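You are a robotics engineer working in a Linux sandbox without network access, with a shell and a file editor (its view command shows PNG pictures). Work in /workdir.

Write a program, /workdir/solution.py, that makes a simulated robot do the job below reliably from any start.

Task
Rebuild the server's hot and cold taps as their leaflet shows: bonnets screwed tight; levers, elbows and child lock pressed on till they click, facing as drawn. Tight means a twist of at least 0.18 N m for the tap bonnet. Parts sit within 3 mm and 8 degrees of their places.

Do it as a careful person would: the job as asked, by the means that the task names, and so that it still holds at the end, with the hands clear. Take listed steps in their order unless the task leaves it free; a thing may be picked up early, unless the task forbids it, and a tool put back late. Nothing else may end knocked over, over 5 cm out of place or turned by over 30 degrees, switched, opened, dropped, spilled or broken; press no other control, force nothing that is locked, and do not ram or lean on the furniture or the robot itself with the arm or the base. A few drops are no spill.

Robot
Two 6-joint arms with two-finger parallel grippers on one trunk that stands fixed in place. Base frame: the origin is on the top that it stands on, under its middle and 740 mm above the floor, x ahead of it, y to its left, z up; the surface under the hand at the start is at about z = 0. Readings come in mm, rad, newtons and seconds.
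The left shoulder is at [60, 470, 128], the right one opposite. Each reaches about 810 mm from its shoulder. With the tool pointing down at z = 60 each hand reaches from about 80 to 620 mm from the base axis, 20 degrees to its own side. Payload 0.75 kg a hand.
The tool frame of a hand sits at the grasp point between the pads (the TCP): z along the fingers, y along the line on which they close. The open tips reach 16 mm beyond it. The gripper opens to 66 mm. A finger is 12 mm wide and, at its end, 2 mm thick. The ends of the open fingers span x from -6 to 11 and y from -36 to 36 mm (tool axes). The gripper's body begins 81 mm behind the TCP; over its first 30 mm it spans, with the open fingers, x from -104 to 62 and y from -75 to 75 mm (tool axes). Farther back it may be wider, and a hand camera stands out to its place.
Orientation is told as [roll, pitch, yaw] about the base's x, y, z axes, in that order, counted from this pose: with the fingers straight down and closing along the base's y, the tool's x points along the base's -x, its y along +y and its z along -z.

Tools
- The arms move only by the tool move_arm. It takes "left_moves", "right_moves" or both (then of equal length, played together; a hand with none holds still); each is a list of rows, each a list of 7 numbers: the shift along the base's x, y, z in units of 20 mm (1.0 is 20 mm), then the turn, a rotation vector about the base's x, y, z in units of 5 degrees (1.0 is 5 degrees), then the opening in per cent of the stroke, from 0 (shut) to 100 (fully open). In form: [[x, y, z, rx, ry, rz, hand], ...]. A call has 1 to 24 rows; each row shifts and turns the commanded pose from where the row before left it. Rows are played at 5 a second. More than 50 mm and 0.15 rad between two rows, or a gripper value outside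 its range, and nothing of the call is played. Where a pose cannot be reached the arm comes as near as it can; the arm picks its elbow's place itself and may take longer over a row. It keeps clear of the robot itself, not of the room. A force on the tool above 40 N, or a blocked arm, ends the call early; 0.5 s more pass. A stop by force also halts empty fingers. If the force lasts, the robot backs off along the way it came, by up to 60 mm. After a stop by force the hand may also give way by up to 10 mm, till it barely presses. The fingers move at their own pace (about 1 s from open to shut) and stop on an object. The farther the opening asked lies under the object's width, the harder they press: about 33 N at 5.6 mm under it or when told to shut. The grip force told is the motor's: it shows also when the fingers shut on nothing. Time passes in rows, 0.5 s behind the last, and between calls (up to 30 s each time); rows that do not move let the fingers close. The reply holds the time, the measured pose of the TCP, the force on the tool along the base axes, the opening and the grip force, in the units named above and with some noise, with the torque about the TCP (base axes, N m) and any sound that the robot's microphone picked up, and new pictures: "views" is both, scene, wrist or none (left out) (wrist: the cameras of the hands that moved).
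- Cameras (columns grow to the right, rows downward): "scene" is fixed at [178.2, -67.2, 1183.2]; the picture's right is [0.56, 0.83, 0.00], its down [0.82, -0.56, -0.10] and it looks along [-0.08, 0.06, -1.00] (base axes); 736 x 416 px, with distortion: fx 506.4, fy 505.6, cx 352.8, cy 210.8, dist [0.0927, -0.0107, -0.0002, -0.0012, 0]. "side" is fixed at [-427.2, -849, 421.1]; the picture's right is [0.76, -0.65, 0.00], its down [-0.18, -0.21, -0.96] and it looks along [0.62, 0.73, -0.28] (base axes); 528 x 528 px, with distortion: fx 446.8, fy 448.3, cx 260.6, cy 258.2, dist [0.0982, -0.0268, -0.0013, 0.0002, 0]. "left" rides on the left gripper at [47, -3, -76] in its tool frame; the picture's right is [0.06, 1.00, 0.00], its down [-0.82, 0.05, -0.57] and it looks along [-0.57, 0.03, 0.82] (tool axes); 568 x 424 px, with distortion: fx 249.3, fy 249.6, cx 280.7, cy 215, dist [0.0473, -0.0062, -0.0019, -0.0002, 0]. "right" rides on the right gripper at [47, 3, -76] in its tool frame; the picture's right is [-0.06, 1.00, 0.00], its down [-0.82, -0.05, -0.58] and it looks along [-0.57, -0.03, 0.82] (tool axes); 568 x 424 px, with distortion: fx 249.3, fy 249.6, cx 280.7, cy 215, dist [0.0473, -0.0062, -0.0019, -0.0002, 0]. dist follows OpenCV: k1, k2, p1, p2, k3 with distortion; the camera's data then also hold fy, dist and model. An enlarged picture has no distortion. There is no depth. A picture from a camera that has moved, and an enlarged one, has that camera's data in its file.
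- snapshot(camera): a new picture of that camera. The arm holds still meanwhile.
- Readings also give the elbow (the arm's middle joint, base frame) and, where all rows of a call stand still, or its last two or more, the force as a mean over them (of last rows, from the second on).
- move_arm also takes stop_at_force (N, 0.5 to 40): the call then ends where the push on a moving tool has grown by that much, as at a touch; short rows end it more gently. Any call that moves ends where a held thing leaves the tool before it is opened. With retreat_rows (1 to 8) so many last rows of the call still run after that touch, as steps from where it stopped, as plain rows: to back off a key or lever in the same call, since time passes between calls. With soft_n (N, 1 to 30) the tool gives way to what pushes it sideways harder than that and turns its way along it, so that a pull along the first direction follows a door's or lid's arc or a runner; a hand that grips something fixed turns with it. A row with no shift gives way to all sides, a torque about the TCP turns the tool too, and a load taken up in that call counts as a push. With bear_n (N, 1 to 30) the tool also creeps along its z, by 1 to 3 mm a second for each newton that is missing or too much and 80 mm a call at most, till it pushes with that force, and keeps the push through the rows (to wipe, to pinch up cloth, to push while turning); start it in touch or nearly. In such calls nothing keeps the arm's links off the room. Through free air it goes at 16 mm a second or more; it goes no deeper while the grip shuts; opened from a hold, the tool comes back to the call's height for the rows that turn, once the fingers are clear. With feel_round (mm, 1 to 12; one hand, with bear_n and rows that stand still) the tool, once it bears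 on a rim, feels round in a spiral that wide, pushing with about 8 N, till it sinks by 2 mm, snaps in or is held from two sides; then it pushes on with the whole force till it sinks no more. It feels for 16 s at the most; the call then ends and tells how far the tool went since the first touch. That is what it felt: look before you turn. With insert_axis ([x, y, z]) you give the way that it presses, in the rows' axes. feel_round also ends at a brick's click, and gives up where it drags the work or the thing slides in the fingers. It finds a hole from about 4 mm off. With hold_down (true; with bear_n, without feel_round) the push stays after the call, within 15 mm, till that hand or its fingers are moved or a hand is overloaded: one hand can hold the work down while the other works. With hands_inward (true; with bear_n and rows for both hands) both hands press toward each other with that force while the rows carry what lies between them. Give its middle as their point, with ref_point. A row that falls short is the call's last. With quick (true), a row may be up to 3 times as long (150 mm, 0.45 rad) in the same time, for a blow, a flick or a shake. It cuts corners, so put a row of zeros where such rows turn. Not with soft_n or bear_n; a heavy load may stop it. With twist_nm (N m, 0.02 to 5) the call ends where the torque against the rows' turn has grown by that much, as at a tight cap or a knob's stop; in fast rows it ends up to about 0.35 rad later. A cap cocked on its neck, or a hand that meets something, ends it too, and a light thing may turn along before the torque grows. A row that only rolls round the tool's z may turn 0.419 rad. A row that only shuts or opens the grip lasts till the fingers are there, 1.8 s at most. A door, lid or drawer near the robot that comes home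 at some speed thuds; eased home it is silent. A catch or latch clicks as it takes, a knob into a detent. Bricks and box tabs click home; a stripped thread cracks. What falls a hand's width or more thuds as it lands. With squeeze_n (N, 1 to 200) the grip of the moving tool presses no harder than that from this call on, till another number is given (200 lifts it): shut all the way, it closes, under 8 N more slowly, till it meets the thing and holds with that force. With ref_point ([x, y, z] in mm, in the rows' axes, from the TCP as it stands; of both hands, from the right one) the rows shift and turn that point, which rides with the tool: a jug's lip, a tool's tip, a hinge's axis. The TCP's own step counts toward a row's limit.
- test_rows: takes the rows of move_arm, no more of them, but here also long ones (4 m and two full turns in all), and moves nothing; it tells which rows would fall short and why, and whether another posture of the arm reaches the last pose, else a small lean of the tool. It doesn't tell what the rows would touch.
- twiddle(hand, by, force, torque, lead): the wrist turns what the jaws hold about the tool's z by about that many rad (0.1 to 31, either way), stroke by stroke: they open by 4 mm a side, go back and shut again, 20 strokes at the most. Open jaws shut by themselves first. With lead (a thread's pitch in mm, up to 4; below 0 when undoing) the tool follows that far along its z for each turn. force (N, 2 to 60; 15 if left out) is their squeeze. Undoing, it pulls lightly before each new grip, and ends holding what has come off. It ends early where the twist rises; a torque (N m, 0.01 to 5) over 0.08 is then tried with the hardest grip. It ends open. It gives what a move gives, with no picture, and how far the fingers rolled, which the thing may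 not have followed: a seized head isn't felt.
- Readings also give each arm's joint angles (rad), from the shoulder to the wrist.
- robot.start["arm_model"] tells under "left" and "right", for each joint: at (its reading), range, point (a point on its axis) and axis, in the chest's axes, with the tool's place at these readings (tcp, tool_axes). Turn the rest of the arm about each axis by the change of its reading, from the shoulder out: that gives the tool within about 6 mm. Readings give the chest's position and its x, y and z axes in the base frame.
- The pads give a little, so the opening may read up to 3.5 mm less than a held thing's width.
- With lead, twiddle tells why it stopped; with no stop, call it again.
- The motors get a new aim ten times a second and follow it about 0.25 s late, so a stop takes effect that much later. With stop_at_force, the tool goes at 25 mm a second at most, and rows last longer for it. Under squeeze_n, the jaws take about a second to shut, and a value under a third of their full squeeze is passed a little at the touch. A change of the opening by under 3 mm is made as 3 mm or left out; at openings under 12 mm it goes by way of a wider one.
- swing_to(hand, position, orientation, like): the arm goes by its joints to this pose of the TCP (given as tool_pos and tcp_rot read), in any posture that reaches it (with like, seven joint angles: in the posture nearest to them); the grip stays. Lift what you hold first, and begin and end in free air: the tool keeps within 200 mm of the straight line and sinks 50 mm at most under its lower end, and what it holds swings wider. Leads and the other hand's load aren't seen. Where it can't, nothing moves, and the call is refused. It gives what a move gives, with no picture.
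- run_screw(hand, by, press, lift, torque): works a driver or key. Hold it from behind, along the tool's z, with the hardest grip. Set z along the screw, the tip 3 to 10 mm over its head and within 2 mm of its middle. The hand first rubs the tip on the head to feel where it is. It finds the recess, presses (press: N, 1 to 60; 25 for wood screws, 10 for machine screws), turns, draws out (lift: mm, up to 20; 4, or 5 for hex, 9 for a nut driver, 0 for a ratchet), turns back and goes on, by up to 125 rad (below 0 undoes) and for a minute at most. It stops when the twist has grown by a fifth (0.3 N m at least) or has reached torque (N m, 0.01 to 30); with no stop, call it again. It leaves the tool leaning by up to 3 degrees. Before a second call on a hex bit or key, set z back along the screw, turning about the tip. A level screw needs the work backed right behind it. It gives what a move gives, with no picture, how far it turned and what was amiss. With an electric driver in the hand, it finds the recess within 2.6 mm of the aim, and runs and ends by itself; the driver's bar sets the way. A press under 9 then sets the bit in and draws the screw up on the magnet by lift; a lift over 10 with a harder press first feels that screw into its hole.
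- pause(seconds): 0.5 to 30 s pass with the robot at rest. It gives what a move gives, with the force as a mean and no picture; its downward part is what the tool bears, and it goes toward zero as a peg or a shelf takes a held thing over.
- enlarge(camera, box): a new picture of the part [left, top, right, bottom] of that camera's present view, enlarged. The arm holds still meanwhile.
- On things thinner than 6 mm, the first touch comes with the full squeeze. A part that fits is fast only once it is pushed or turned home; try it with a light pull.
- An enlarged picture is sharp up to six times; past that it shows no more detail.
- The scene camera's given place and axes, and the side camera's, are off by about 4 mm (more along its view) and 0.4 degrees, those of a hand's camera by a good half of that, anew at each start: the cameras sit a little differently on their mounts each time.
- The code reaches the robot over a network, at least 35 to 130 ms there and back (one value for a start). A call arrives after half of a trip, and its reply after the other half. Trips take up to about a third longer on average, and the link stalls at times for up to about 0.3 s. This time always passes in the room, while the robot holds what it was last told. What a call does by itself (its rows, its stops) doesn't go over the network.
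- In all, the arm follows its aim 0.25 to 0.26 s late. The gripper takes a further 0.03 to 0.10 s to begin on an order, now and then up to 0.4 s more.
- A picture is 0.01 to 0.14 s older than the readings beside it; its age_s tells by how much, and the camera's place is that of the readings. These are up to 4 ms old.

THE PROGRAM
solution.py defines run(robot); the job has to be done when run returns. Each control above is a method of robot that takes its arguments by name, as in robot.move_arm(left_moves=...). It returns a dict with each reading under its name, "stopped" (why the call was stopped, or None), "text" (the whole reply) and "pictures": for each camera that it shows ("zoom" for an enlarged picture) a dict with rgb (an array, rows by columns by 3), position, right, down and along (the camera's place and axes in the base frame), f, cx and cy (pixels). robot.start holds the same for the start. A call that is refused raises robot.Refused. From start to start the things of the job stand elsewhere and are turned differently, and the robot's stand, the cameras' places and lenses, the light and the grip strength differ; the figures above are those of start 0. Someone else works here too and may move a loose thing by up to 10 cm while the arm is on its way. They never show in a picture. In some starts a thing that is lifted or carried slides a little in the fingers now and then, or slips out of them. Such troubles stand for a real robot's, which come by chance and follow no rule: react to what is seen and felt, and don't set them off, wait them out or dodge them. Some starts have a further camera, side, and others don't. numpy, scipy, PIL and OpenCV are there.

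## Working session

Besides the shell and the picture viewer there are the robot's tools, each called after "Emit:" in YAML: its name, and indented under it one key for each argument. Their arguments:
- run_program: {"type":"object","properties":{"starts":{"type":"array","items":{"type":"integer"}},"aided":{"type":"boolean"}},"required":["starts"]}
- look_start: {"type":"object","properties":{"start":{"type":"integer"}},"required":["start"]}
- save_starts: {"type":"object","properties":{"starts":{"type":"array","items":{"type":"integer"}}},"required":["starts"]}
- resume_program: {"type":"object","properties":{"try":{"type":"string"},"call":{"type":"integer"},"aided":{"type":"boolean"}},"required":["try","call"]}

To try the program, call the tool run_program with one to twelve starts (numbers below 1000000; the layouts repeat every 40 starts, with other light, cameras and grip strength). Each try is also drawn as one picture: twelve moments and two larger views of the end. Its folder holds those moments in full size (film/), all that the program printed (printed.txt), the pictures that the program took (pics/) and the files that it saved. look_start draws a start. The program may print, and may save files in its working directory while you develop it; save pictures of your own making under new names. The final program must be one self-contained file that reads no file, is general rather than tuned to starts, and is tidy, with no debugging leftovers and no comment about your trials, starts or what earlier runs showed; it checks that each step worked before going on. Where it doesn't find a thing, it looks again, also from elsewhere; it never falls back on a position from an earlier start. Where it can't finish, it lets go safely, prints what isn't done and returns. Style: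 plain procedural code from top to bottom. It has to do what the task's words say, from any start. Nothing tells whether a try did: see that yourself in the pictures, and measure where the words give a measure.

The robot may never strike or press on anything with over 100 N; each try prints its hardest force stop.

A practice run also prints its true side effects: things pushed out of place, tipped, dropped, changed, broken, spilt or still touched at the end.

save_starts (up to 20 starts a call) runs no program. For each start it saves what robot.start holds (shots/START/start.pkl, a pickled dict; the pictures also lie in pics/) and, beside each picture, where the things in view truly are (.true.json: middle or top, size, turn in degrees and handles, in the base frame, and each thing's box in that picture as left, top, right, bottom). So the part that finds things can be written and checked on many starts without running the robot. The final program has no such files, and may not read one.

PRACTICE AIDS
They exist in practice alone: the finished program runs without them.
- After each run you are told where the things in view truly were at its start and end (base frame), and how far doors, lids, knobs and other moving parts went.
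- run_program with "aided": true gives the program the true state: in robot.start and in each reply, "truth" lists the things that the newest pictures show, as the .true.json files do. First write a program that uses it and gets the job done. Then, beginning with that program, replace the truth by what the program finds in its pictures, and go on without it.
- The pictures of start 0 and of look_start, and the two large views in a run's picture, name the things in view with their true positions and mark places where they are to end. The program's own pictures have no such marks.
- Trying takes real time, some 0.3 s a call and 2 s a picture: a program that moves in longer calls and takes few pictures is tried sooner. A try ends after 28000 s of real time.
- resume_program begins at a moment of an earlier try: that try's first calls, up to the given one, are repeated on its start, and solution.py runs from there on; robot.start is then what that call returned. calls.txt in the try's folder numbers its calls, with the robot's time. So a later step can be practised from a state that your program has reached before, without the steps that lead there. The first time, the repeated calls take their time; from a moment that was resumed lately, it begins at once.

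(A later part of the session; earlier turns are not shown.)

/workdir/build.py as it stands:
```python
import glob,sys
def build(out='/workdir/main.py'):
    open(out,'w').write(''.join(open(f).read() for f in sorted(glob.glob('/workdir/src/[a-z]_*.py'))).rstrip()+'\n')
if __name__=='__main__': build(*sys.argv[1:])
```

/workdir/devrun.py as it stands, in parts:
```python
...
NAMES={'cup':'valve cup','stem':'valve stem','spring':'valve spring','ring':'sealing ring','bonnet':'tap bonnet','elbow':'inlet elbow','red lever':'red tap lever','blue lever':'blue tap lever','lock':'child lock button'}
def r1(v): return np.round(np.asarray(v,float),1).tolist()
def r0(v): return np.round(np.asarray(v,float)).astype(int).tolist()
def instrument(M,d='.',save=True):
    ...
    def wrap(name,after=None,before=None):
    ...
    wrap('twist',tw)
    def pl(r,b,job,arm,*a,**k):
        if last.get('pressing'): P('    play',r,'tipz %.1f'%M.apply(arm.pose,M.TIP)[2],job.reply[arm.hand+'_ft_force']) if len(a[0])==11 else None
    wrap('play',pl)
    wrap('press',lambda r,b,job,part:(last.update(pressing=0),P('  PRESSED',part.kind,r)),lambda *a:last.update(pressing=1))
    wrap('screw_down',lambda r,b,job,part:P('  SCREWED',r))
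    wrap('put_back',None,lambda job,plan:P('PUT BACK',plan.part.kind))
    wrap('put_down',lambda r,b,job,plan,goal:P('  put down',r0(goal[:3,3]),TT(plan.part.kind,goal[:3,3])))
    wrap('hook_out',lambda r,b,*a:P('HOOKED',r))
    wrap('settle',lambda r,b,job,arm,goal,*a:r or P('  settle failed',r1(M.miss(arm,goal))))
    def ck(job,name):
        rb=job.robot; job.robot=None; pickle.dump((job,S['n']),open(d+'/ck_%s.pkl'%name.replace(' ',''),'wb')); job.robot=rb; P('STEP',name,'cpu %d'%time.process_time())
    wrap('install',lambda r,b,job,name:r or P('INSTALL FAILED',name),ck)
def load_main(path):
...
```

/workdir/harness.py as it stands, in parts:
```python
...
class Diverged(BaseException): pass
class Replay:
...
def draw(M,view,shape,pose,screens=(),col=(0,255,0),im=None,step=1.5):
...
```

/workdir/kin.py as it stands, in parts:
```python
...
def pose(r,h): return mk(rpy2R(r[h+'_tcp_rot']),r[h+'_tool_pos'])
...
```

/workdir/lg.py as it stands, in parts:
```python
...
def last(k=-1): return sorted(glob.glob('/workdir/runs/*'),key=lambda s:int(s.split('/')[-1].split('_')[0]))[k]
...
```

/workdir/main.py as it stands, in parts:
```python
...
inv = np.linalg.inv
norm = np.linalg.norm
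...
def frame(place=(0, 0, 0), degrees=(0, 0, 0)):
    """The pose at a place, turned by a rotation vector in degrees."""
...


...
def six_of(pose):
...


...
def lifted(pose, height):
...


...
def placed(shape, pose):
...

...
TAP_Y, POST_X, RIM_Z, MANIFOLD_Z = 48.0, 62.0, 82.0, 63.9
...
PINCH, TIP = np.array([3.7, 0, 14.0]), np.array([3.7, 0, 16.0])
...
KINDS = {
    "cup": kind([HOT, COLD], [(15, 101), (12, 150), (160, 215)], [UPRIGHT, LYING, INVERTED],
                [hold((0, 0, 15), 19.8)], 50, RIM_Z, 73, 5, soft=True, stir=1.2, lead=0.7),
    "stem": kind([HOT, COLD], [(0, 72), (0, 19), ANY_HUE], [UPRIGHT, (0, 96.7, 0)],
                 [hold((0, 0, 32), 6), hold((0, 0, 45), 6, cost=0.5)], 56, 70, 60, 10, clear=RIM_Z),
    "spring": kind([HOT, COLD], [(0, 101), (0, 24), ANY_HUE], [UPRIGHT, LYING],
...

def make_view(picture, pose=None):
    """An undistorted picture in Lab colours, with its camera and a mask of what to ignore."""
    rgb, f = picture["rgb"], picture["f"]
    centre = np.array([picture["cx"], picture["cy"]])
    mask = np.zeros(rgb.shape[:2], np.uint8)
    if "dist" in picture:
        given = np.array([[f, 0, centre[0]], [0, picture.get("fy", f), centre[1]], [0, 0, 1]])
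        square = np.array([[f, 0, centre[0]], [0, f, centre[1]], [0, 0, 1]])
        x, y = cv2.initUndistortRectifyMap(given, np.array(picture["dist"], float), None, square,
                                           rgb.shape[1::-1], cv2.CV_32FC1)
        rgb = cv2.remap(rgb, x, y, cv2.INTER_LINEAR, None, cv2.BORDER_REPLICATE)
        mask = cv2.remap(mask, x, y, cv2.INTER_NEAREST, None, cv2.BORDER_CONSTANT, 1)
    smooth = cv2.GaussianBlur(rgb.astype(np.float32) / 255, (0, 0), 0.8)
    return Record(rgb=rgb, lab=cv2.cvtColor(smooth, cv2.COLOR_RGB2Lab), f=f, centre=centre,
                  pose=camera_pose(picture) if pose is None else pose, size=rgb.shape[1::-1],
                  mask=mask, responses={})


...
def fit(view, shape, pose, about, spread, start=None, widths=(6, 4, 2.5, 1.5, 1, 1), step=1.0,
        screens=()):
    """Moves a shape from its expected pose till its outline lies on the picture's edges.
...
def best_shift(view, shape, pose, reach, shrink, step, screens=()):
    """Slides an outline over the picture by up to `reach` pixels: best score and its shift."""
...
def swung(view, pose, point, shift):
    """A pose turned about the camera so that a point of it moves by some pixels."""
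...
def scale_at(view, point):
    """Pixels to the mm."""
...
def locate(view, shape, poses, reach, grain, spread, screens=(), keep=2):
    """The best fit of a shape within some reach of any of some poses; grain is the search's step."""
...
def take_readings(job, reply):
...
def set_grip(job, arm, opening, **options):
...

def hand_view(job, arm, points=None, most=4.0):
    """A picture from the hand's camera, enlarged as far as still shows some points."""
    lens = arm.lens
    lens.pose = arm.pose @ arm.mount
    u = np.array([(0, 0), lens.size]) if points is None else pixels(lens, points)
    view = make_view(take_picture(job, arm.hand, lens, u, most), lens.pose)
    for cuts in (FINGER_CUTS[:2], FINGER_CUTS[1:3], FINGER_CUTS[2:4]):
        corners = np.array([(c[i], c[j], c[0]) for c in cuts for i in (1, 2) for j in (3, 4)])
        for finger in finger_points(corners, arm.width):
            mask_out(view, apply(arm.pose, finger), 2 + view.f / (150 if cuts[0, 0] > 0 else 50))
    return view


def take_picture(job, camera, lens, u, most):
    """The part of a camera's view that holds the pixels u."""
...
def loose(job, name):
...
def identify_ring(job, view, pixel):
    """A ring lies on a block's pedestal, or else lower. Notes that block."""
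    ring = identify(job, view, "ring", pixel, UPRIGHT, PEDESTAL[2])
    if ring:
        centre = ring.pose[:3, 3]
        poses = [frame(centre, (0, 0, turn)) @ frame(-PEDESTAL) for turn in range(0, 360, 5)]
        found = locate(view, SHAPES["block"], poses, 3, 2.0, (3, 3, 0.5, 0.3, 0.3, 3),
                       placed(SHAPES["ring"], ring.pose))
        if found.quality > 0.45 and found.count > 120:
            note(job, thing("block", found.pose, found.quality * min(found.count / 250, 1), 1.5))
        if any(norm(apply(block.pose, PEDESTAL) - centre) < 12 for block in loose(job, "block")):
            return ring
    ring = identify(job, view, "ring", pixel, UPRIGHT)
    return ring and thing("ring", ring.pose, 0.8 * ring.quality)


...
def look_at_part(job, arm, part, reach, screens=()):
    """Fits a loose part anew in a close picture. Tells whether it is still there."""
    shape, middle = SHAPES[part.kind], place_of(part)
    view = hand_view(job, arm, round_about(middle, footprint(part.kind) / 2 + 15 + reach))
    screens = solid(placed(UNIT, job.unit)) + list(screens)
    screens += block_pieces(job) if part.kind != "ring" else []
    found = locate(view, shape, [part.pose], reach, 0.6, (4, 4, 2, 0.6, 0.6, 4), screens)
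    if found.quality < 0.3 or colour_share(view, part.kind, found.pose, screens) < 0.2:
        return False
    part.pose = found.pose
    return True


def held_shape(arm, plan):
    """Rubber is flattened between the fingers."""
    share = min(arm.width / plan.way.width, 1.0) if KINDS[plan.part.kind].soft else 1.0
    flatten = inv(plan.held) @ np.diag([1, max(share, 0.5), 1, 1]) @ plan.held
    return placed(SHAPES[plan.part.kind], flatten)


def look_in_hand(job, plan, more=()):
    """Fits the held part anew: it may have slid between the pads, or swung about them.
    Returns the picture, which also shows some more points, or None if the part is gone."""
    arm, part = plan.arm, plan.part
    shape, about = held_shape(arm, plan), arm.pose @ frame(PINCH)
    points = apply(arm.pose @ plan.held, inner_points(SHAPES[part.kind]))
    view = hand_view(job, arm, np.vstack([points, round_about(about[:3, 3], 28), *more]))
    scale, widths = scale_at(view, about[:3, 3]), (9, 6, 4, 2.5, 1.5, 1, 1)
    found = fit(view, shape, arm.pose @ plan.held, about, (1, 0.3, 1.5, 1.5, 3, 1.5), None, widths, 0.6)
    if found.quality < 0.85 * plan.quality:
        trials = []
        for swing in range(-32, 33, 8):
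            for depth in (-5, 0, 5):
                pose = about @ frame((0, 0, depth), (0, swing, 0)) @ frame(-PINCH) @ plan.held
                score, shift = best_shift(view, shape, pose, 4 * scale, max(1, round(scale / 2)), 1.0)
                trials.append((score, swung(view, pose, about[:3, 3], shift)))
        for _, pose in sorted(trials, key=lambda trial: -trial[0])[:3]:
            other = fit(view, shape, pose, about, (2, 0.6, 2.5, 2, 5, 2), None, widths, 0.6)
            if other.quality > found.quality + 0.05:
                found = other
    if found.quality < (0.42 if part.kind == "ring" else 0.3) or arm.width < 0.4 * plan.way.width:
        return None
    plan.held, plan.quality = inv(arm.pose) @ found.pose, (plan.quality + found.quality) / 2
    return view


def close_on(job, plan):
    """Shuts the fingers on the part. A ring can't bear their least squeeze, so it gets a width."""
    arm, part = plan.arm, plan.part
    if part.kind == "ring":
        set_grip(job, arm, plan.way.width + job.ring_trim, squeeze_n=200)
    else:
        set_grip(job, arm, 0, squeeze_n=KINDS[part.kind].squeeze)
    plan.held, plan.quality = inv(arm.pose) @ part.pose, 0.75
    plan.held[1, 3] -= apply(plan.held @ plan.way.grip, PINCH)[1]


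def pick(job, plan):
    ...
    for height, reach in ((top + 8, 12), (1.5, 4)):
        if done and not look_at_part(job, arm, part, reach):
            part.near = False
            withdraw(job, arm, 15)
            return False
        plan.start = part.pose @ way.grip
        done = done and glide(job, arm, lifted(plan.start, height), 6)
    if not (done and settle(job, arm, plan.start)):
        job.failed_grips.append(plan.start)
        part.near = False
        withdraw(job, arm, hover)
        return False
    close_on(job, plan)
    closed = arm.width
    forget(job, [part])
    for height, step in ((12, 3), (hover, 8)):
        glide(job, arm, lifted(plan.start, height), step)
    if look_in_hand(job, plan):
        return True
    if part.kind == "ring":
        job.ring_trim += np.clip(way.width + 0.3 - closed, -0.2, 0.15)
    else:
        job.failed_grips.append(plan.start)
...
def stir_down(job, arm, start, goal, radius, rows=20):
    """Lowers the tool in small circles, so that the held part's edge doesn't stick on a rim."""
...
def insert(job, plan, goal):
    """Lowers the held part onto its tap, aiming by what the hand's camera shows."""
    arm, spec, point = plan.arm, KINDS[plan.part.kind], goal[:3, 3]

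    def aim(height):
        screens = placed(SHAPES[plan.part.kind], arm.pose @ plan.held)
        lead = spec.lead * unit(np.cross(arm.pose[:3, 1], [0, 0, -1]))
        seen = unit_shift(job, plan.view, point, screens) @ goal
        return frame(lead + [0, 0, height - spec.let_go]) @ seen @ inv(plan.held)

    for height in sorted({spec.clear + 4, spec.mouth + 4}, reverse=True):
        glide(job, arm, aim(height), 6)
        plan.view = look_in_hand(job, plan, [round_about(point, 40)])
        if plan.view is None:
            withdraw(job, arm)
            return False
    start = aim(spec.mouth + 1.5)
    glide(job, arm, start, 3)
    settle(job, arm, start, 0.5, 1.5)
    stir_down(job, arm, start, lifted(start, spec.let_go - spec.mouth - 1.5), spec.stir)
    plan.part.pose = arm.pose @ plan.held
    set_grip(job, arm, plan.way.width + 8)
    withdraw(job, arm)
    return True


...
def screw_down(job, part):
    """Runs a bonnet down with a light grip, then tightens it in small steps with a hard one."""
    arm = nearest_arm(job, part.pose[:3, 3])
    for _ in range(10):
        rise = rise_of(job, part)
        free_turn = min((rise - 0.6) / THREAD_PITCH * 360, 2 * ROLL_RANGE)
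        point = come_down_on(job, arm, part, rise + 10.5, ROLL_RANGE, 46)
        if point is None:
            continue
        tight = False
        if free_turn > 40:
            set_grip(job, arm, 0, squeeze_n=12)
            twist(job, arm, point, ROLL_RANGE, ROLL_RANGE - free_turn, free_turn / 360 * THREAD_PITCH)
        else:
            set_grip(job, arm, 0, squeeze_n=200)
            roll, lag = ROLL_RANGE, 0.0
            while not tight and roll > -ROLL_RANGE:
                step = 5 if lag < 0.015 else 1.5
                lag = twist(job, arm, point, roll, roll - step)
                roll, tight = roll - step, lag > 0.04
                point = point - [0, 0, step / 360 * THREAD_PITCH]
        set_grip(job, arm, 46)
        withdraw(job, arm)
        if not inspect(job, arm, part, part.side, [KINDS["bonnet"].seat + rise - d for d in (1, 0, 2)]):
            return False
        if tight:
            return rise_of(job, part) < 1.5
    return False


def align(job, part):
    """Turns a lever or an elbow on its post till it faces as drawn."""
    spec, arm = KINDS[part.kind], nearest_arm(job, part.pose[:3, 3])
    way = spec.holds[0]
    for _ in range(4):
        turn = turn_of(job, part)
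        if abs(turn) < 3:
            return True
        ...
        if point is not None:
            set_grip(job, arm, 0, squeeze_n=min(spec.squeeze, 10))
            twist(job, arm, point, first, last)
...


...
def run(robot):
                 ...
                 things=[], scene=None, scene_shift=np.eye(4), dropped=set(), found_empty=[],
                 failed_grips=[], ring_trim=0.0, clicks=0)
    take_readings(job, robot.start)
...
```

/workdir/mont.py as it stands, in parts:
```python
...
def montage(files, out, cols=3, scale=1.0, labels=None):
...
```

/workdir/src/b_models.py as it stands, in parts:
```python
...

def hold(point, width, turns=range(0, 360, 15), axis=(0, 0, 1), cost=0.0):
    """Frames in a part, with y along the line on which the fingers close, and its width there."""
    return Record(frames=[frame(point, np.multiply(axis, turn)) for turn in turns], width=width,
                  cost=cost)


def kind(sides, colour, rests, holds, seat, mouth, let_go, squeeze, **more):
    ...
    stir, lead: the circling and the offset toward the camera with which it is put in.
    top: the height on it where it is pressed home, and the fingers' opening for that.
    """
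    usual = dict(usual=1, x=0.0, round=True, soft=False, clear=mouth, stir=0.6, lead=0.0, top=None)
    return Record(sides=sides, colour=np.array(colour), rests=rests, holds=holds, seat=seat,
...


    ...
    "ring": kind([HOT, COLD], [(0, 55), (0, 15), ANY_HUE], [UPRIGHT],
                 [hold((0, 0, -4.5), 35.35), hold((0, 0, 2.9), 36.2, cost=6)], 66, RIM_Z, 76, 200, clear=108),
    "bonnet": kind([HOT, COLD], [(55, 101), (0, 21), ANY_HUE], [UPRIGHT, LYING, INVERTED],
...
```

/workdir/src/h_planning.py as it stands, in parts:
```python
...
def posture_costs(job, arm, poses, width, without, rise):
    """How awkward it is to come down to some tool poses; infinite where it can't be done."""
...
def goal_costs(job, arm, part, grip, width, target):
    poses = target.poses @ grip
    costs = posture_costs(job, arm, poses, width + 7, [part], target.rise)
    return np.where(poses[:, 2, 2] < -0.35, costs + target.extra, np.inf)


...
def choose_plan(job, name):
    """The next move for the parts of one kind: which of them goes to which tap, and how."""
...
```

```bash
cd /workdir && cat exp11.py exp13.py exp14.py | cut -c1-260; for d in 023_start0 024_start0 026_start0; do echo $d; grep -v "fit[0-9]" runs/$d/out.txt | grep -i -A1 "ring\|width" | cut -c1-200 | head -14; done
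```

```text
from exp10 import *
from exp10 import _sg
def rt(arm): 
    t=TT('sealing ring',arm.pose[:3,3])[0]; return t[0],t[2]
def run(robot):
    job=resume(robot,'018_start0/springs')
    rings=[t for t in job.things if t.kind=='ring']
    for i,part in enumerate(rings):
        arm=job.arms[0 if part.pose[1,3]>0 else 1]; take_turn(job,arm)
        plan=plan_move(job,arm,part,part.pose[None],0,30); home=part.pose
        st=lambda:(arm.width,job.reply[arm.hand+'_gripper_force'])
        for w,d in [[(35.4,-2),(35.3,-2),(35.2,-2),(35.1,-2),(35.0,-2),(34.8,-2)],[(35.4,-5),(35.3,-5),(35.2,-5),(35.1,-5),(35,-5),(34.8,-5)]][i]:
            G=frame((0,0,d+3.5))@plan.way.grip
            travel(job,arm,joints_for(arm,lifted(home@plan.way.grip,24)),46)
            H.STATE['quiet']=1; part.pose=home; f=look_at_part(job,arm,part,8); home=part.pose=f.pose; goal=part.pose@G
            if f.quality<.5: P('lost'); break
            arm.opening=41; glide(job,arm,lifted(goal,1.5),6); settle(job,arm,goal,0.7,1.2)
            log=[st()]; _sg(job,arm,w,squeeze_n=200); log+=[st()]; e=err(arm,goal)[0]
            glide(job,arm,lifted(goal,11),2); log+=['up',st()]; snap(job,arm,apply(arm.pose,PINCH),28); t=rt(arm); dz=lambda:round(rt(arm)[0][2]-apply(arm.pose,PINCH)[2],1)
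            log+=[dz()]
            if t[0][2]>25:
                for k in range(2):
                    take_readings(job,job.robot.pause(seconds=6)); snap(job,arm,apply(arm.pose,PINCH),28); log+=[st(),dz()]
                if dz()>-2:
                    glide(job,arm,lifted(goal,90),40); glide(job,arm,lifted(goal,11),40); snap(job,arm,apply(arm.pose,PINCH),28); log+=['shaken',st(),dz(),rt(arm)[1]]
                    glide(job,arm,lifted(goal,2),3); settle(job,arm,lifted(goal,2),.7,2)
            P('RING',w,d,e,log)
            _sg(job,arm,46); glide(job,arm,lifted(arm.pose,20),10)
from exp10 import *
from exp10 import _sg
exp3.set_grip=_sg
KINDS['ring'].let_go=76; KINDS['ring'].soft=False; KINDS['ring'].holds=[((0,0,-4.5),36.8,ALL_ROUND)]
def pick_ring(job,part,side):
    plan=plan_fitting(job,part,side,job.arms); arm=plan.arm; take_turn(job,arm); shape=SHAPES['ring']; w=35.35
    travel(job,arm,joints_for(arm,lifted(part.pose@plan.way.grip,28)),STROKE)
    for k in range(6):
        part.pose=look_at_part(job,arm,part,12).pose; goal=part.pose@plan.way.grip
        arm.opening=43; glide(job,arm,lifted(goal,12),8); glide(job,arm,lifted(goal,.5),4); settle(job,arm,goal,.7,1.2)
        _sg(job,arm,w,squeeze_n=200); a=(arm.width,job.reply[arm.hand+'_gripper_force'])
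        part.held=inv(arm.pose)@part.pose; part.held[1,3]=0
        if not glide(job,arm,lifted(goal,20),3): glide(job,arm,lifted(goal,20),3)
        view=hand_view(job,arm,round_about(apply(arm.pose,PINCH),30)); part.quality=.75
        f=M.fit(view,shape,arm.pose@part.held,arm.pose@frame(PINCH),(1,.5,3,2,3,1),None,(12,9,6,4,2.5,1.5,1,1),.6)
        P('RING',w,a,arm.width,TT('sealing ring',arm.pose[:3,3]),'held z',(inv(arm.pose)@f.pose)[2,3])
        if f.quality>.5: part.held=inv(arm.pose)@f.pose; return plan
        w+=-.15 if a[0]>35.8 else .1 if a[0]<35.6 else 0
        _sg(job,arm,50)
def ring(job,part,side,r):
    plan=pick_ring(job,part,side); arm=plan.arm
    u=insert(job,plan,side,0,r); tap=apply(u,(0,side*48,78)); snap(job,arm,tap,30); P(TT('sealing ring',tap))
    release(job,plan,side,u)
def run(robot):
    job=resume(robot,'018_start0/springs')
    for (part,side),r in zip(both(job,'ring'),(0,1)): ring(job,part,side,r)
    checkpoint(job,'rings')
from exp10 import *
from exp10 import _sg
exp3.set_grip=_sg
KINDS['ring'].seat=66
def TQ(job,arm): return job.reply[arm.hand+'_torque']
def run(robot):
    job=resume(robot,'026_start0/rings'); spec=KINDS['bonnet']
    for (part,side),r in zip(both(job,'bonnet'),(0,1)):
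        plan=pick(job,part,side,[job.arms[side<0]]); arm=plan.arm
        u=bring(job,plan,side); F0=F(job,arm); tap=apply(u,(0,side*48,88))
        for h in (90,86,82,78,75):
            T=aim(job,arm,part,plan,u,side,h); glide(job,arm,T,2,free=h>89)
            if h==90: settle(job,arm,T,.7,1.5)
            snap(job,arm,tap,30); P('bonnet at',h,err(arm,T),(F(job,arm)-F0).round(0),arm.width,TT('tap bonnet',tap))
        release(job,plan,side,u)
        checkpoint(job,'bonnet%d'%side)
        z=TT('tap bonnet',tap)[0][3][0]
        G=pointing(arm,apply(u,(0,side*48,z+9)),0,0,(1,0,14)); glide(job,arm,lifted(G,20),8); glide(job,arm,G,4); settle(job,arm,G,.7,1.5)
        for k in range(4):
            r=take_readings(job,job.robot.twiddle(hand=arm.hand,by=6.3,force=15,torque=.3,lead=2)); guess_order(arm)
            snap(job,arm,tap,30); P('twiddled',err(arm,G),arm.q.round(2),arm.width,TQ(job,arm),TT('tap bonnet',tap))
        glide(job,arm,lifted(arm.pose,40),8)
    checkpoint(job,'bonnets')
023_start0
   0.0 #169 == ring 1 left cost 1.0 0.7 lean 0.0 [-0.61 -0.22  2.54 -0.    0.82 -0.03] [-1.22  0.25  1.73  0.    1.17  0.08]
 245.0 #173 over [-0.2 -0.2  0.5] 0.2
--
 260.2 #188 ring at 84 (array([-0.3, -0.2,  0.1]), 0.1) [-2.  3. -6.] 36.0 [([232.0, 349.0, 21.0], -78.0, 0, [18.0, 23.0])]
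 261.4 #190   pic 9
 261.4 #190 ring at 81 (array([ 0.7, -0.1,  0.8]), 0.3) [-1.  0. -1.] 36.0 [([232.0, 349.0, 21.0], -78.0, 0, [18.0, 23.0])]
 262.7 #192   pic 10
 262.7 #192 ring at 78 (array([ 0. , -0.4, -0.1]), 0.3) [-1. -0. -0.] 36.0 [([232.0, 349.0, 21.0], -78.0, 0, [18.0, 23.0])]
 263.9 #194   pic 11
 263.9 #194 ring at 74 (array([-0.1, -0.3,  0. ]), 0.2) [-1. -1. -0.] 36.0 [([232.0, 349.0, 21.0], -78.0, 0, [18.0, 23.0])]
 263.9 #195   side pic 12
 267.0 #198 RESULT ring [([232.0, 349.0, 21.0], -78.0, 0, [18.0, 23.0])] tap [197.3  90.2]
 267.0 #199   side pic 14
 272.9 #200 == ring -1 right cost 0.3 0.0 lean 0.0 [0.69 0.03 2.25 0.   0.86 0.06] [ 1.28  0.51  1.32 -0.    1.32 -0.03]
024_start0
 249.2 #177 RING 35.4 -2 [-0.6 -0.2 -0.8] [(40.2, 0.1), (35.7, 1.7), 'up', (35.4, 0.5), np.float64(-1.9)]
 257.7 #185   pic 2
--
 275.3 #193 RING 35.3 -2 [0.4 0.  0.7] [(40.6, 0.1), (35.7, 0.2), 'up', (35.7, 0.2), np.float64(4.0), (35.7, 0.7), np.float64(4.3), (35.7, 0.2), np.float64(3.7), 'shaken', (35.7, 0.5), np.float64(2.5)
 284.5 #201   <move_arm> {} stopped in row 4 (left hand): the held thing left the tool [cmd=meas]
--
 284.5 #202 RING 35.2 -2 [ 0.1  0.3 -0. ] [(40.6, 0.0), (35.5, 2.8), 'up', (35.4, 2.1), np.float64(4.1)]
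 294.2 #212   pic 7
 294.2 #212 RING 35.1 -2 [-0.9  0.2 -1. ] [(41.1, 0.1), (34.7, 6.3), 'up', (36.2, 0.0), np.float64(-6.1)]
 304.6 #221   <move_arm> {} stopped in row 3 (left hand): the held thing left the tool [cmd=meas]
--
 304.6 #222 RING 35.0 -2 [-0.1 -0.3  0.2] [(41.1, 0.1), (35.5, 3.3), 'up', (34.7, 0.1), np.float64(1.3)]
 313.7 #230   <move_arm> {} stopped in row 1 (left hand): the held thing left the tool [cmd=meas]
--
026_start0
 250.8 #178 RING 35.35 (35.5, 2.3) 35.5 [([231.0, 350.0, 38.0], -78.0, 0, [35.0, 40.0])] held z 11.84437667767515
 254.8 #179 at 122 [-0.  -0.1 -2.4] 0.2 35.7
--
 266.3 #189 RESULT ring [([192.0, 88.0, 69.0], -120.0, 0, [66.0, 71.0])] tap [197.3  90.2]
 266.3 #190   side pic 9
 283.7 #199 RING 35.35 (35.5, 0.3) 35.7 [([287.0, -285.0, 38.0], -69.0, 0, [36.0, 41.0])] held z 9.958064272609164
 287.9 #200 at 122 [-0.2 -0.4 -0.1] 0.4 35.7
--
 299.9 #210 RESULT ring [([191.0, -8.0, 69.0], -30.0, 0, [66.0, 71.0])] tap [197.8  -5.8]
 299.9 #211   side pic 18
 299.9 #211 CHECKPOINT rings 211
```

```bash
cd /workdir && cat > cases.py <<'E'
"""dev: replay a run and store the inputs of look_in_hand / look_at_part"""
import sys,pickle,io,os,copy
import harness as H, devrun as D, numpy as np
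def extract(run,upto=10**9):
    d='runs/'+run; M=D.load_main(d+'/main_used.py'); rb=H.Replay(d,io.StringIO()); out=[]; last={}
    hv=M.hand_view
    def hv2(*a,**k):
        v=hv(*a,**k); last['v']=v
        if H.STATE['n']>upto: raise H.Diverged('upto')
        return v
    M.hand_view=hv2
    lih=M.look_in_hand
    def lih2(job,plan,*a):
        c=dict(f='hand',run=run,kind=plan.part.kind,held=plan.held.copy(),q=plan.quality,ww=plan.way.width,pose=plan.arm.pose.copy(),w=plan.arm.width); r=lih(job,plan,*a)
        v=copy.copy(last['v']); v.responses={}; v.lab=None; c.update(view=v,n=H.STATE['n']); out.append(c); return r
    M.look_in_hand=lih2
    H.STATE['n']=0
    try: M.run(rb)
    except H.Diverged as e: print(run,e)
    pickle.dump(out,open(d+'/cases.pkl','wb'))
if __name__=='__main__': extract(sys.argv[1],int(sys.argv[2]))
E
(timeout 500 python cases.py 033_start0 300 & timeout 500 python cases.py 033_start7 95; wait)
cat > t36.py <<'E'
from main import *
import pickle,harness as H,main as M
from mont import montage
def load(run):
    cs=pickle.load(open('runs/%s/cases.pkl'%run,'rb'))
    for c in cs:
        v=c['view']; v.lab=cv2.cvtColor(cv2.GaussianBlur(v.rgb.astype(np.float32)/255,(0,0),.8),cv2.COLOR_RGB2Lab)
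    return cs
if __name__=='__main__':
  ims=[]
  for run,ns in (('033_start7',(54,79)),('033_start0',(79,161,184))):
    for c in load(run):
        if c['n'] in ns:
            arm=Record(pose=c['pose'],width=c['w']); plan=Record(arm=arm,held=c['held'],way=Record(width=c['ww']),part=Record(kind=c['kind']))
            shape=held_shape(arm,plan); about=arm.pose@frame(PINCH); p0=arm.pose@plan.held; v=c['view']
            ims.append(H.draw(M,v,shape,p0))
            for widths in ((9,6,4,2.5,1.5,1,1),(4,2.5,1.5,1,1)):
                f=fit(v,shape,p0,about,(1,.3,1.5,1.5,3,1.5),None,widths,.6); d=six_of(inv(about)@f.pose@inv(p0)@about)
                print(run,c['n'],c['kind'],'%.2f'%f.quality,d[:3],np.degrees(d[3:]),scale_at(v,about[:3,3]))
                if widths[0]==9: ims.append(H.draw(M,v,shape,f.pose))
  montage([i[60:400,130:440] for i in ims],'tmp/a.png',4,1,list(range(len(ims))))
E
python t36.py
```

```text
033_start7 upto
033_start0 upto
033_start7 54 cup 0.75 [-0.09  0.1  -0.24] [-0.34 -0.03  0.08] 8.147771335390955
033_start7 54 cup 0.75 [-0.09  0.11 -0.25] [-0.35 -0.03  0.08] 8.147771335390955
033_start7 79 cup 0.41 [ 0.49 -0.09  0.14] [0.13 0.2  0.  ] 9.790487212548438
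033_start7 79 cup 0.42 [ 0.48 -0.08  0.15] [-0.03  0.17  0.08] 9.790487212548438
033_start0 79 cup 0.51 [-0.76  0.21  1.06] [0.49 2.59 0.17] 10.046016463907115
033_start0 79 cup 0.57 [ 0.35  0.18 -0.64] [ 0.01 -0.31 -0.  ] 10.046016463907115
033_start0 161 spring 0.62 [0.09 0.1  0.43] [ 0.68 -0.5   0.02] 10.046016463907115
033_start0 161 spring 0.54 [ 0.18 -0.04  0.04] [ 0.01 -0.43 -0.01] 10.046016463907115
033_start0 184 spring 0.62 [ 0.31 -0.02 -0.19] [-0.24 -0.16 -0.01] 9.271931336597152
033_start0 184 spring 0.61 [ 0.29 -0.02 -0.14] [-0.16 -0.09 -0.  ] 9.271931336597152
```

View /workdir/tmp/a.png

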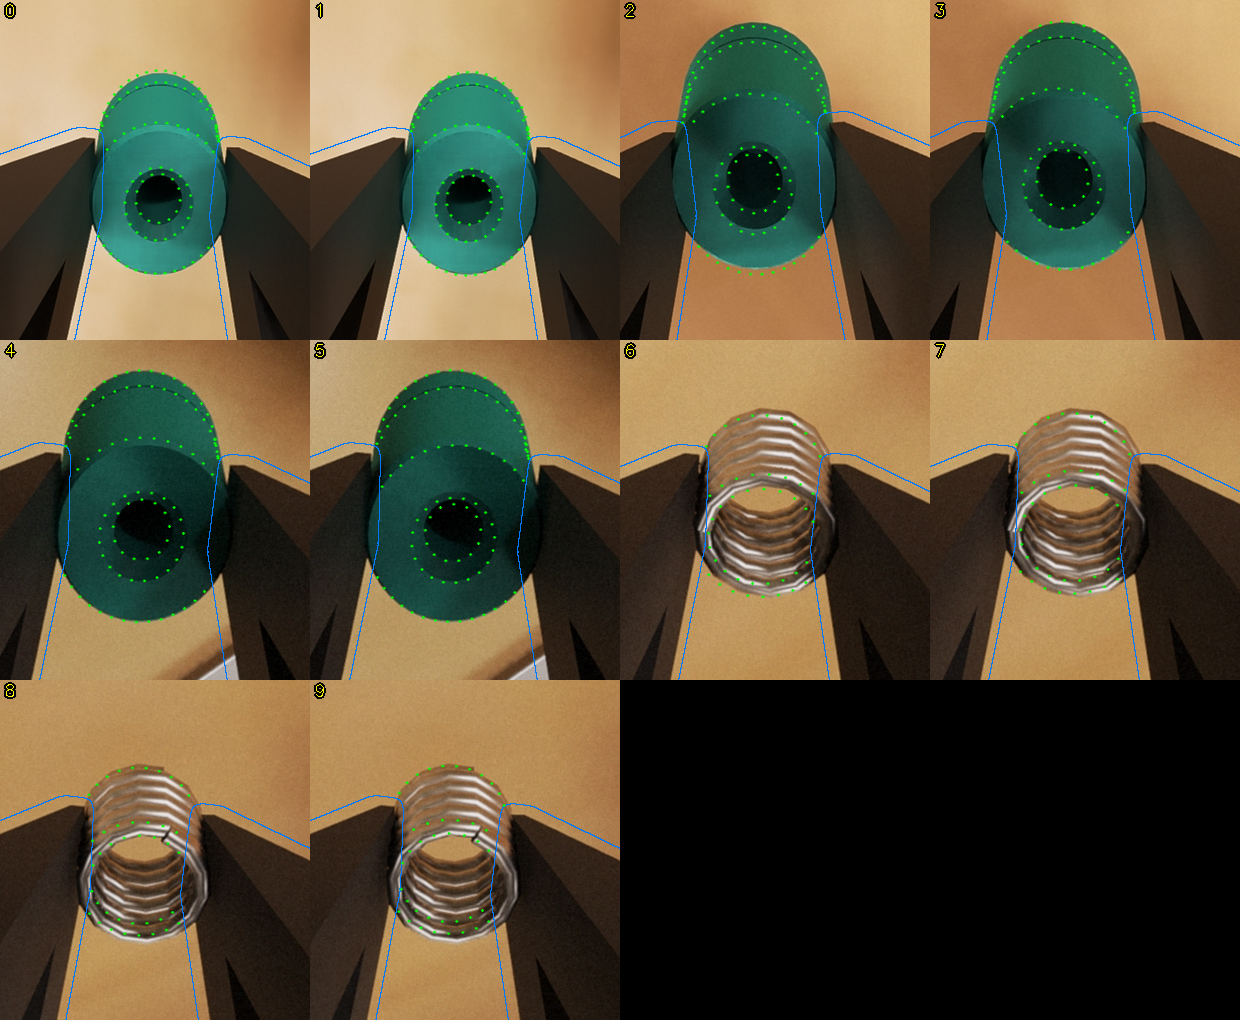

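```bash
cd /workdir && cat > t37.py <<'E'
from t36 import *
def coarse(v,k):
    rgb=cv2.resize(v.rgb,None,fx=k,fy=k,interpolation=cv2.INTER_AREA)
    w=make_view(dict(rgb=rgb,f=v.f*k,cx=(v.centre[0]+.5)*k-.5,cy=(v.centre[1]+.5)*k-.5),v.pose); w.mask=cv2.resize(v.mask,w.size,interpolation=cv2.INTER_NEAREST); return w
for run in ('033_start7','033_start0'):
    prev=None
    for c in load(run):
        if prev and c['n']-prev<8 : prev=c['n']; continue
        prev=c['n']
        o='%s %d %s w%.1f'%(run[4:],c['n'],c['kind'],c['w'])
        for px in (10,5,3.5):
          for lim in ((.5,.84,.88,.92) if c['kind']=='cup' and px==5 else (.88,)):
            about=c['pose']@frame(PINCH); v=coarse(c['view'],min(1,px/scale_at(c['view'],about[:3,3])))
            share=np.clip(c['w']/c['ww'],lim,1) if c['kind']=='cup' else 1
            shape=placed(SHAPES[c['kind']],inv(c['held'])@np.diag([1,share,1,1])@c['held']); p0=c['pose']@c['held']; W=(4,2.5,1.5,1,1)
            f=fit(v,shape,p0,about,(1,.3,1.5,1.5,3,1.5),None,W,.6); o+=' | %g/%g %.2f'%(px,lim,f.quality)
            if lim==.88:
                scale=scale_at(v,about[:3,3]); tr=[]
                for swing in range(-32,33,8):
                    for depth in (-5,0,5):
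                        pose=about@frame((0,0,depth),(0,swing,0))@frame(-PINCH)@c['held']
                        s,sh=best_shift(v,shape,pose,4*scale,max(1,round(scale/2)),1.); tr.append((s,swung(v,pose,about[:3,3],sh)))
                g=max((fit(v,shape,p,about,(2,.6,2.5,2,5,2),None,W,.6) for _,p in sorted(tr,key=lambda t:-t[0])[:3]),key=lambda g:g.quality)
                d=six_of(inv(about)@g.pose@inv(p0)@about); o+=' (%.2f %.0fmm %.0f)'%(g.quality,norm(d[:3]),np.degrees(d[4]))
        print(o)
E
python t37.py
```

```text
start7 54 cup w16.1 | 10/0.88 0.66 (0.67 2mm -0) | 5/0.5 0.81 | 5/0.84 0.84 | 5/0.88 0.73 (0.75 2mm -1) | 5/0.92 0.56 | 3.5/0.88 0.78 (0.80 2mm -0)
start7 79 cup w15.4 | 10/0.88 0.58 (0.59 1mm -0) | 5/0.5 0.58 | 5/0.84 0.82 | 5/0.88 0.69 (0.70 2mm -1) | 5/0.92 0.51 | 3.5/0.88 0.73 (0.74 2mm 0)
start0 57 cup w17.4 | 10/0.88 0.77 (0.77 1mm 0) | 5/0.5 0.82 | 5/0.84 0.82 | 5/0.88 0.82 (0.82 1mm 0) | 5/0.92 0.82 | 3.5/0.88 0.84 (0.84 1mm 0)
start0 79 cup w16.6 | 10/0.88 0.63 (0.63 1mm -0) | 5/0.5 0.63 | 5/0.84 0.64 | 5/0.88 0.71 (0.71 2mm 2) | 5/0.92 0.61 | 3.5/0.88 0.68 (0.74 3mm 3)
start0 103 stem w5.1 | 10/0.88 0.78 (0.78 1mm -0) | 5/0.88 0.79 (0.79 0mm -0) | 3.5/0.88 0.78 (0.78 0mm -0)
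start0 131 stem w5.1 | 10/0.88 0.78 (0.78 0mm -1) | 5/0.88 0.79 (0.79 0mm -1) | 3.5/0.88 0.78 (0.82 6mm -15)
start0 161 spring w13.1 | 10/0.88 0.52 (0.71 2mm 2) | 5/0.88 0.76 (0.82 2mm 1) | 3.5/0.88 0.78 (0.83 3mm 1)
start0 184 spring w12.5 | 10/0.88 0.61 (0.75 4mm -32) | 5/0.88 0.71 (0.79 3mm -32) | 3.5/0.88 0.69 (0.80 3mm -32)
start0 233 spring w12.3 | 10/0.88 0.50 (0.54 1mm -5) | 5/0.88 0.62 (0.72 1mm 1) | 3.5/0.88 0.69 (0.72 0mm -6)
start0 253 spring w12.3 | 10/0.88 0.65 (0.63 1mm 1) | 5/0.88 0.71 (0.73 4mm -2) | 3.5/0.88 0.71 (0.74 0mm -6)
start0 280 ring w35.4 | 10/0.88 0.06 (0.11 8mm -29) | 5/0.88 0.08 (0.16 8mm -30) | 3.5/0.88 0.11 (0.20 9mm -30)
start0 296 ring w34.9 | 10/0.88 0.11 (0.16 5mm -14) | 5/0.88 0.08 (0.15 3mm -14) | 3.5/0.88 0.08 (0.17 8mm -28)
```

```bash
cd /workdir
cat > ed.py <<'E'
"""dev: exact-once replacement helper"""
def rep(path,old,new):
    p='/workdir/'+(path if '/' in path or path.endswith('.py') else 'src/%s.py'%[f[:-3] for f in __import__('os').listdir('/workdir/src') if f.startswith(path+'_')][0]); s=open(p).read()
    assert s.count(old)==1,(path,s.count(old),old[:60]); open(p,'w').write(s.replace(old,new))
E
python - <<'E'
from ed import rep
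rep('b','''def hold(point, width, turns=range(0, 360, 15), axis=(0, 0, 1), cost=0.0):
    """Frames in a part, with y along the line on which the fingers close, and its width there."""
    return Record(frames=[frame(point, np.multiply(axis, turn)) for turn in turns], width=width,
                  cost=cost)
''','''def hold(point, width, turns=range(0, 360, 15), axis=(0, 0, 1), cost=0.0, aside=0.0):
    """Frames in a part, with y along the line on which the fingers close, and its width there."""
    frames = [frame(point, np.multiply(axis, turn)) @ frame((0, aside, 0)) for turn in turns]
    return Record(frames=frames, width=width, cost=cost)
''')
rep('b','''[hold((0, 0, -4.5), 35.35), hold((0, 0, 2.9), 36.2, cost=6)], 66, RIM_Z, 76, 200, clear=108),''',
'''[hold((0, 0, 2.4), 5.3, aside=15.75)], 66, 94, 94, 10, clear=108, stir=0, opens=3),''')
rep('b','''    top: the height on it''','''    opens: how much the fingers open to let it go.
    top: the height on it''')
rep('b','''stir=0.6, lead=0.0, top=None)''','''stir=0.6, lead=0.0, opens=8,
                 top=None)''')
rep('h','''costs = posture_costs(job, arm, poses, width + 7, [part], target.rise)''','''costs = posture_costs(job, arm, poses, width + KINDS[part.kind].opens, [part], target.rise)''')
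rep('g','''min(found.count / 250, 1), 1.5))''','''min(found.count / 250, 1), 0.5))''')
rep('d','''    view = make_view(take_picture(job, arm.hand, lens, u, most), lens.pose)
''','''    view = make_view(shrunk(take_picture(job, arm.hand, lens, u, 4.0), 560), lens.pose)
''')
rep('d','''def hand_view(job, arm, points=None, most=4.0):''','''def hand_view(job, arm, points=None):''')
rep('c','''def make_view(picture''','''def shrunk(picture, f):
    """A picture with no longer a focal length than f: its edges are crisper, its grain is less."""
    share = min(f / picture["f"], 1.0)
    rgb = cv2.resize(picture["rgb"], None, fx=share, fy=share, interpolation=cv2.INTER_AREA)
    centre = {key: (picture[key] + 0.5) * share - 0.5 for key in ("cx", "cy")}
    return {**picture, **centre, "rgb": rgb, "f": picture["f"] * share}


def make_view(picture''')
rep('j','''np.diag([1, max(share, 0.5), 1, 1])''','''np.diag([1, max(share, 0.85), 1, 1])''')
rep('j','''(9, 6, 4, 2.5, 1.5, 1, 1)
''','''(5, 4, 2.5, 1.5, 1, 1)
''')
rep('j','''    if found.quality < 0.85 * plan.quality:
        trials = []
''','''    if found.quality < 0.72 * plan.quality:
        trials, merit = [], found.quality + 0.08
''')
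rep('j','''            if other.quality > found.quality + 0.05:
                found = other
    if found.quality < (0.42 if part.kind == "ring" else 0.3) or arm.width < 0.4 * plan.way.width:
''','''            moved = six_of(inv(plan.held) @ inv(arm.pose) @ other.pose)
            if other.quality - 0.2 * norm(moved[3:]) > merit:
                found, merit = other, other.quality - 0.2 * norm(moved[3:])
    if found.quality < 0.35 or arm.width < 0.4 * plan.way.width:
''')
rep('j','''    """Shuts the fingers on the part. A ring can't bear their least squeeze, so it gets a width."""
    arm, part = plan.arm, plan.part
    if part.kind == "ring":
        set_grip(job, arm, plan.way.width + job.ring_trim, squeeze_n=200)
    else:
        set_grip(job, arm, 0, squeeze_n=KINDS[part.kind].squeeze)
''','''    """Shuts the fingers on the part, which centres it between them."""
    arm, part = plan.arm, plan.part
    shut(job, arm, KINDS[part.kind].squeeze)
''')
rep('d','''def hand_view(''','''def shut(job, arm, squeeze):
    """Shuts the fingers and waits till they hold."""
    set_grip(job, arm, 0, squeeze_n=squeeze)
    for _ in range(3):
        if job.reply[arm.hand + "_gripper_force"] < 0.6 * min(squeeze, 25):
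            take_readings(job, job.robot.pause(seconds=0.6))


def hand_view(''')
rep('j','''    closed = arm.width
''','')
rep('j','''    if part.kind == "ring":
        job.ring_trim += np.clip(way.width + 0.3 - closed, -0.2, 0.15)
    else:
        job.failed_grips.append(plan.start)
''','''    job.failed_grips.append(plan.start)
''')
rep('j','''    set_grip(job, arm, plan.way.width + 8)
''','''    set_grip(job, arm, max(arm.width, plan.way.width) + spec.opens)
''')
rep('j','''    stir_down(job, arm, start, lifted(start, spec.let_go - spec.mouth - 1.5), spec.stir)
''','''    if spec.let_go < spec.mouth:
        stir_down(job, arm, start, lifted(start, spec.let_go - spec.mouth - 1.5), spec.stir)
''')
rep('b','''66, 94, 94, 10, clear=108, stir=0, opens=3)''','''66, 92.5, 94, 10, clear=108, opens=3)''')
rep('j','''    found = locate(view, shape, [part.pose], reach, 0.6, (4, 4, 2, 0.6, 0.6, 4), screens)
''','''    found = locate(view, shape, [part.pose], reach, 0.6, (4, 4, 0.8, 0.6, 0.6, 4), screens)
''')
rep('k','''            set_grip(job, arm, 0, squeeze_n=12)''','''            shut(job, arm, 12)''')
rep('k','''            set_grip(job, arm, 0, squeeze_n=200)''','''            shut(job, arm, 200)''')
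rep('k','''            set_grip(job, arm, 0, squeeze_n=min(spec.squeeze, 10))''','''            shut(job, arm, min(spec.squeeze, 10))''')
rep('l',''' ring_trim=0.0,''','')
rep('devrun.py','''    wrap('hook_out',''','''    def guard(job,arm,point,distance):
        last['far']=last.get('far',0)+(distance==150)
        if last['far']>LOOKS: raise RuntimeError('dev: search too long')
    wrap('go_look',None,guard)
    wrap('hook_out',''')
rep('devrun.py','''def r1(v)''','''LOOKS=25
def r1(v)''')
E
python build.py; cat > solution.py <<'E'
import sys; sys.path.insert(0,'/workdir')
import devrun
def run(robot): devrun.run(robot,('033_start0','ring'))
E
python - <<'E'
import pickle,main
job,n=pickle.load(open('/workdir/runs/033_start0/ck_ring.pkl','rb')); print(n)
for b in main.loose(job,'block'): b.doubt=.5
pickle.dump((job,n),open('/workdir/runs/033_start0/ck_ring.pkl','wb'))
pl=main.choose_plan(job,'ring'); print(pl.cost,pl.way.cost,pl.way.sort,pl.target.side,main.goal_costs(job,pl.arm,pl.part,pl.way.grip,5.3,pl.target).round(1))
E
sed -n 265,269p runs/033_start0/calls.txt
```

```text
267
3.11862751728327 1.4328960600810692 (0, np.float64(0.0), 0) -1 [3.  inf inf 3.2 2.9 2.7 2.4 2.3 2.1 2.1 2.  1.9 1.9 1.8 1.8 1.7 1.7 1.7
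 1.8 1.9 2.1 2.3 2.5 2.7]
265 441.6 s move_arm
266 445.3 s move_arm
267 445.4 s enlarge
268 451.3 s move_arm
269 455.9 s move_arm
```

Emit:
resume_program:
  try: "033_start0"
  call: 267
  aided: true

```text
start 0: the program ran to its end; ended at 1427 s after 517 calls; force stops 2, the hardest at 47 N; side effects: none; picture: runs/034_start0/film.png
truly, at the start (base frame, mm): valve cup middle [96.0, 118.0, 10.0], turned -171.0 degrees; valve stem middle [361.0, 198.0, 26.0], turned 149.0 degrees; valve spring middle [339.0, 261.0, 8.0], turned 134.0 degrees; sealing ring middle [232.0, 350.0, 21.0], turned -78.0 degrees; valve cup middle [100.0, -5.0, 10.0], turned 144.0 degrees; valve stem middle [191.0, -127.0, 26.0], turned -122.0 degrees; valve spring middle [279.0, 195.0, 8.0], turned -139.0 degrees; sealing ring middle [286.0, -285.0, 21.0], turned -69.0 degrees; tap bonnet middle [28.0, 94.0, 12.0], turned 93.0 degrees; red tap lever middle [6.0, -300.0, 13.0], turned -27.0 degrees; inlet elbow middle [350.0, 362.0, 8.0], turned -113.0 degrees; tap bonnet middle [121.0, -113.0, 12.0], turned -75.0 degrees; blue tap lever middle [45.0, 306.0, 10.0], turned -4.0 degrees; inlet elbow middle [22.0, -90.0, 8.0], turned 131.0 degrees; child lock button middle [121.0, 62.0, 7.0], turned 55.0 degrees; tap parts block middle [242.0, 303.0, 10.0], turned -78.0 degrees
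truly, at the end (base frame, mm): valve stem middle [192.0, 88.0, 82.0], turned 121.0 degrees; valve spring middle [193.0, 89.0, 81.0], turned 112.0 degrees; sealing ring middle [192.0, 88.0, 69.0], turned -135.0 degrees; valve cup middle [192.0, -8.0, 60.0], turned 118.0 degrees; valve stem middle [192.0, -8.0, 82.0], turned -122.0 degrees; valve spring middle [191.0, -7.0, 81.0], turned -171.0 degrees; tap bonnet middle [192.0, 88.0, 83.0], turned 78.0 degrees; red tap lever middle [6.0, -300.0, 13.0], turned -27.0 degrees; inlet elbow middle [339.0, 45.0, 8.0], turned 161.0 degrees; tap bonnet middle [192.0, -8.0, 83.0], turned -137.0 degrees; blue tap lever middle [45.0, 306.0, 10.0], turned -4.0 degrees; inlet elbow middle [265.0, 92.0, 82.0], turned -83.0 degrees; child lock button middle [121.0, 62.0, 7.0], turned 55.0 degrees; tap parts block middle [270.0, -240.0, 10.0], turned -69.0 degrees; tap parts block middle [244.0, 303.0, 10.0], turned -78.0 degrees
h
    if go_look(job, arm, spot, 150):
       ~~~~~~~^^^^^^^^^^^^^^^^^^^^^
  File "/workdir/devrun.py", line 15, in g
    b=before(*a,**k) if before else None
      ~~~~~~^^^^^^^^
  File "/workdir/devrun.py", line 63, in guard
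    if last['far']>LOOKS: raise RuntimeError('dev: search too long')
                          ^^^^^^^^^^^^^^^^^^^^^^^^^^^^^^^^^^^^^^^^^^
RuntimeError: dev: search too long
```

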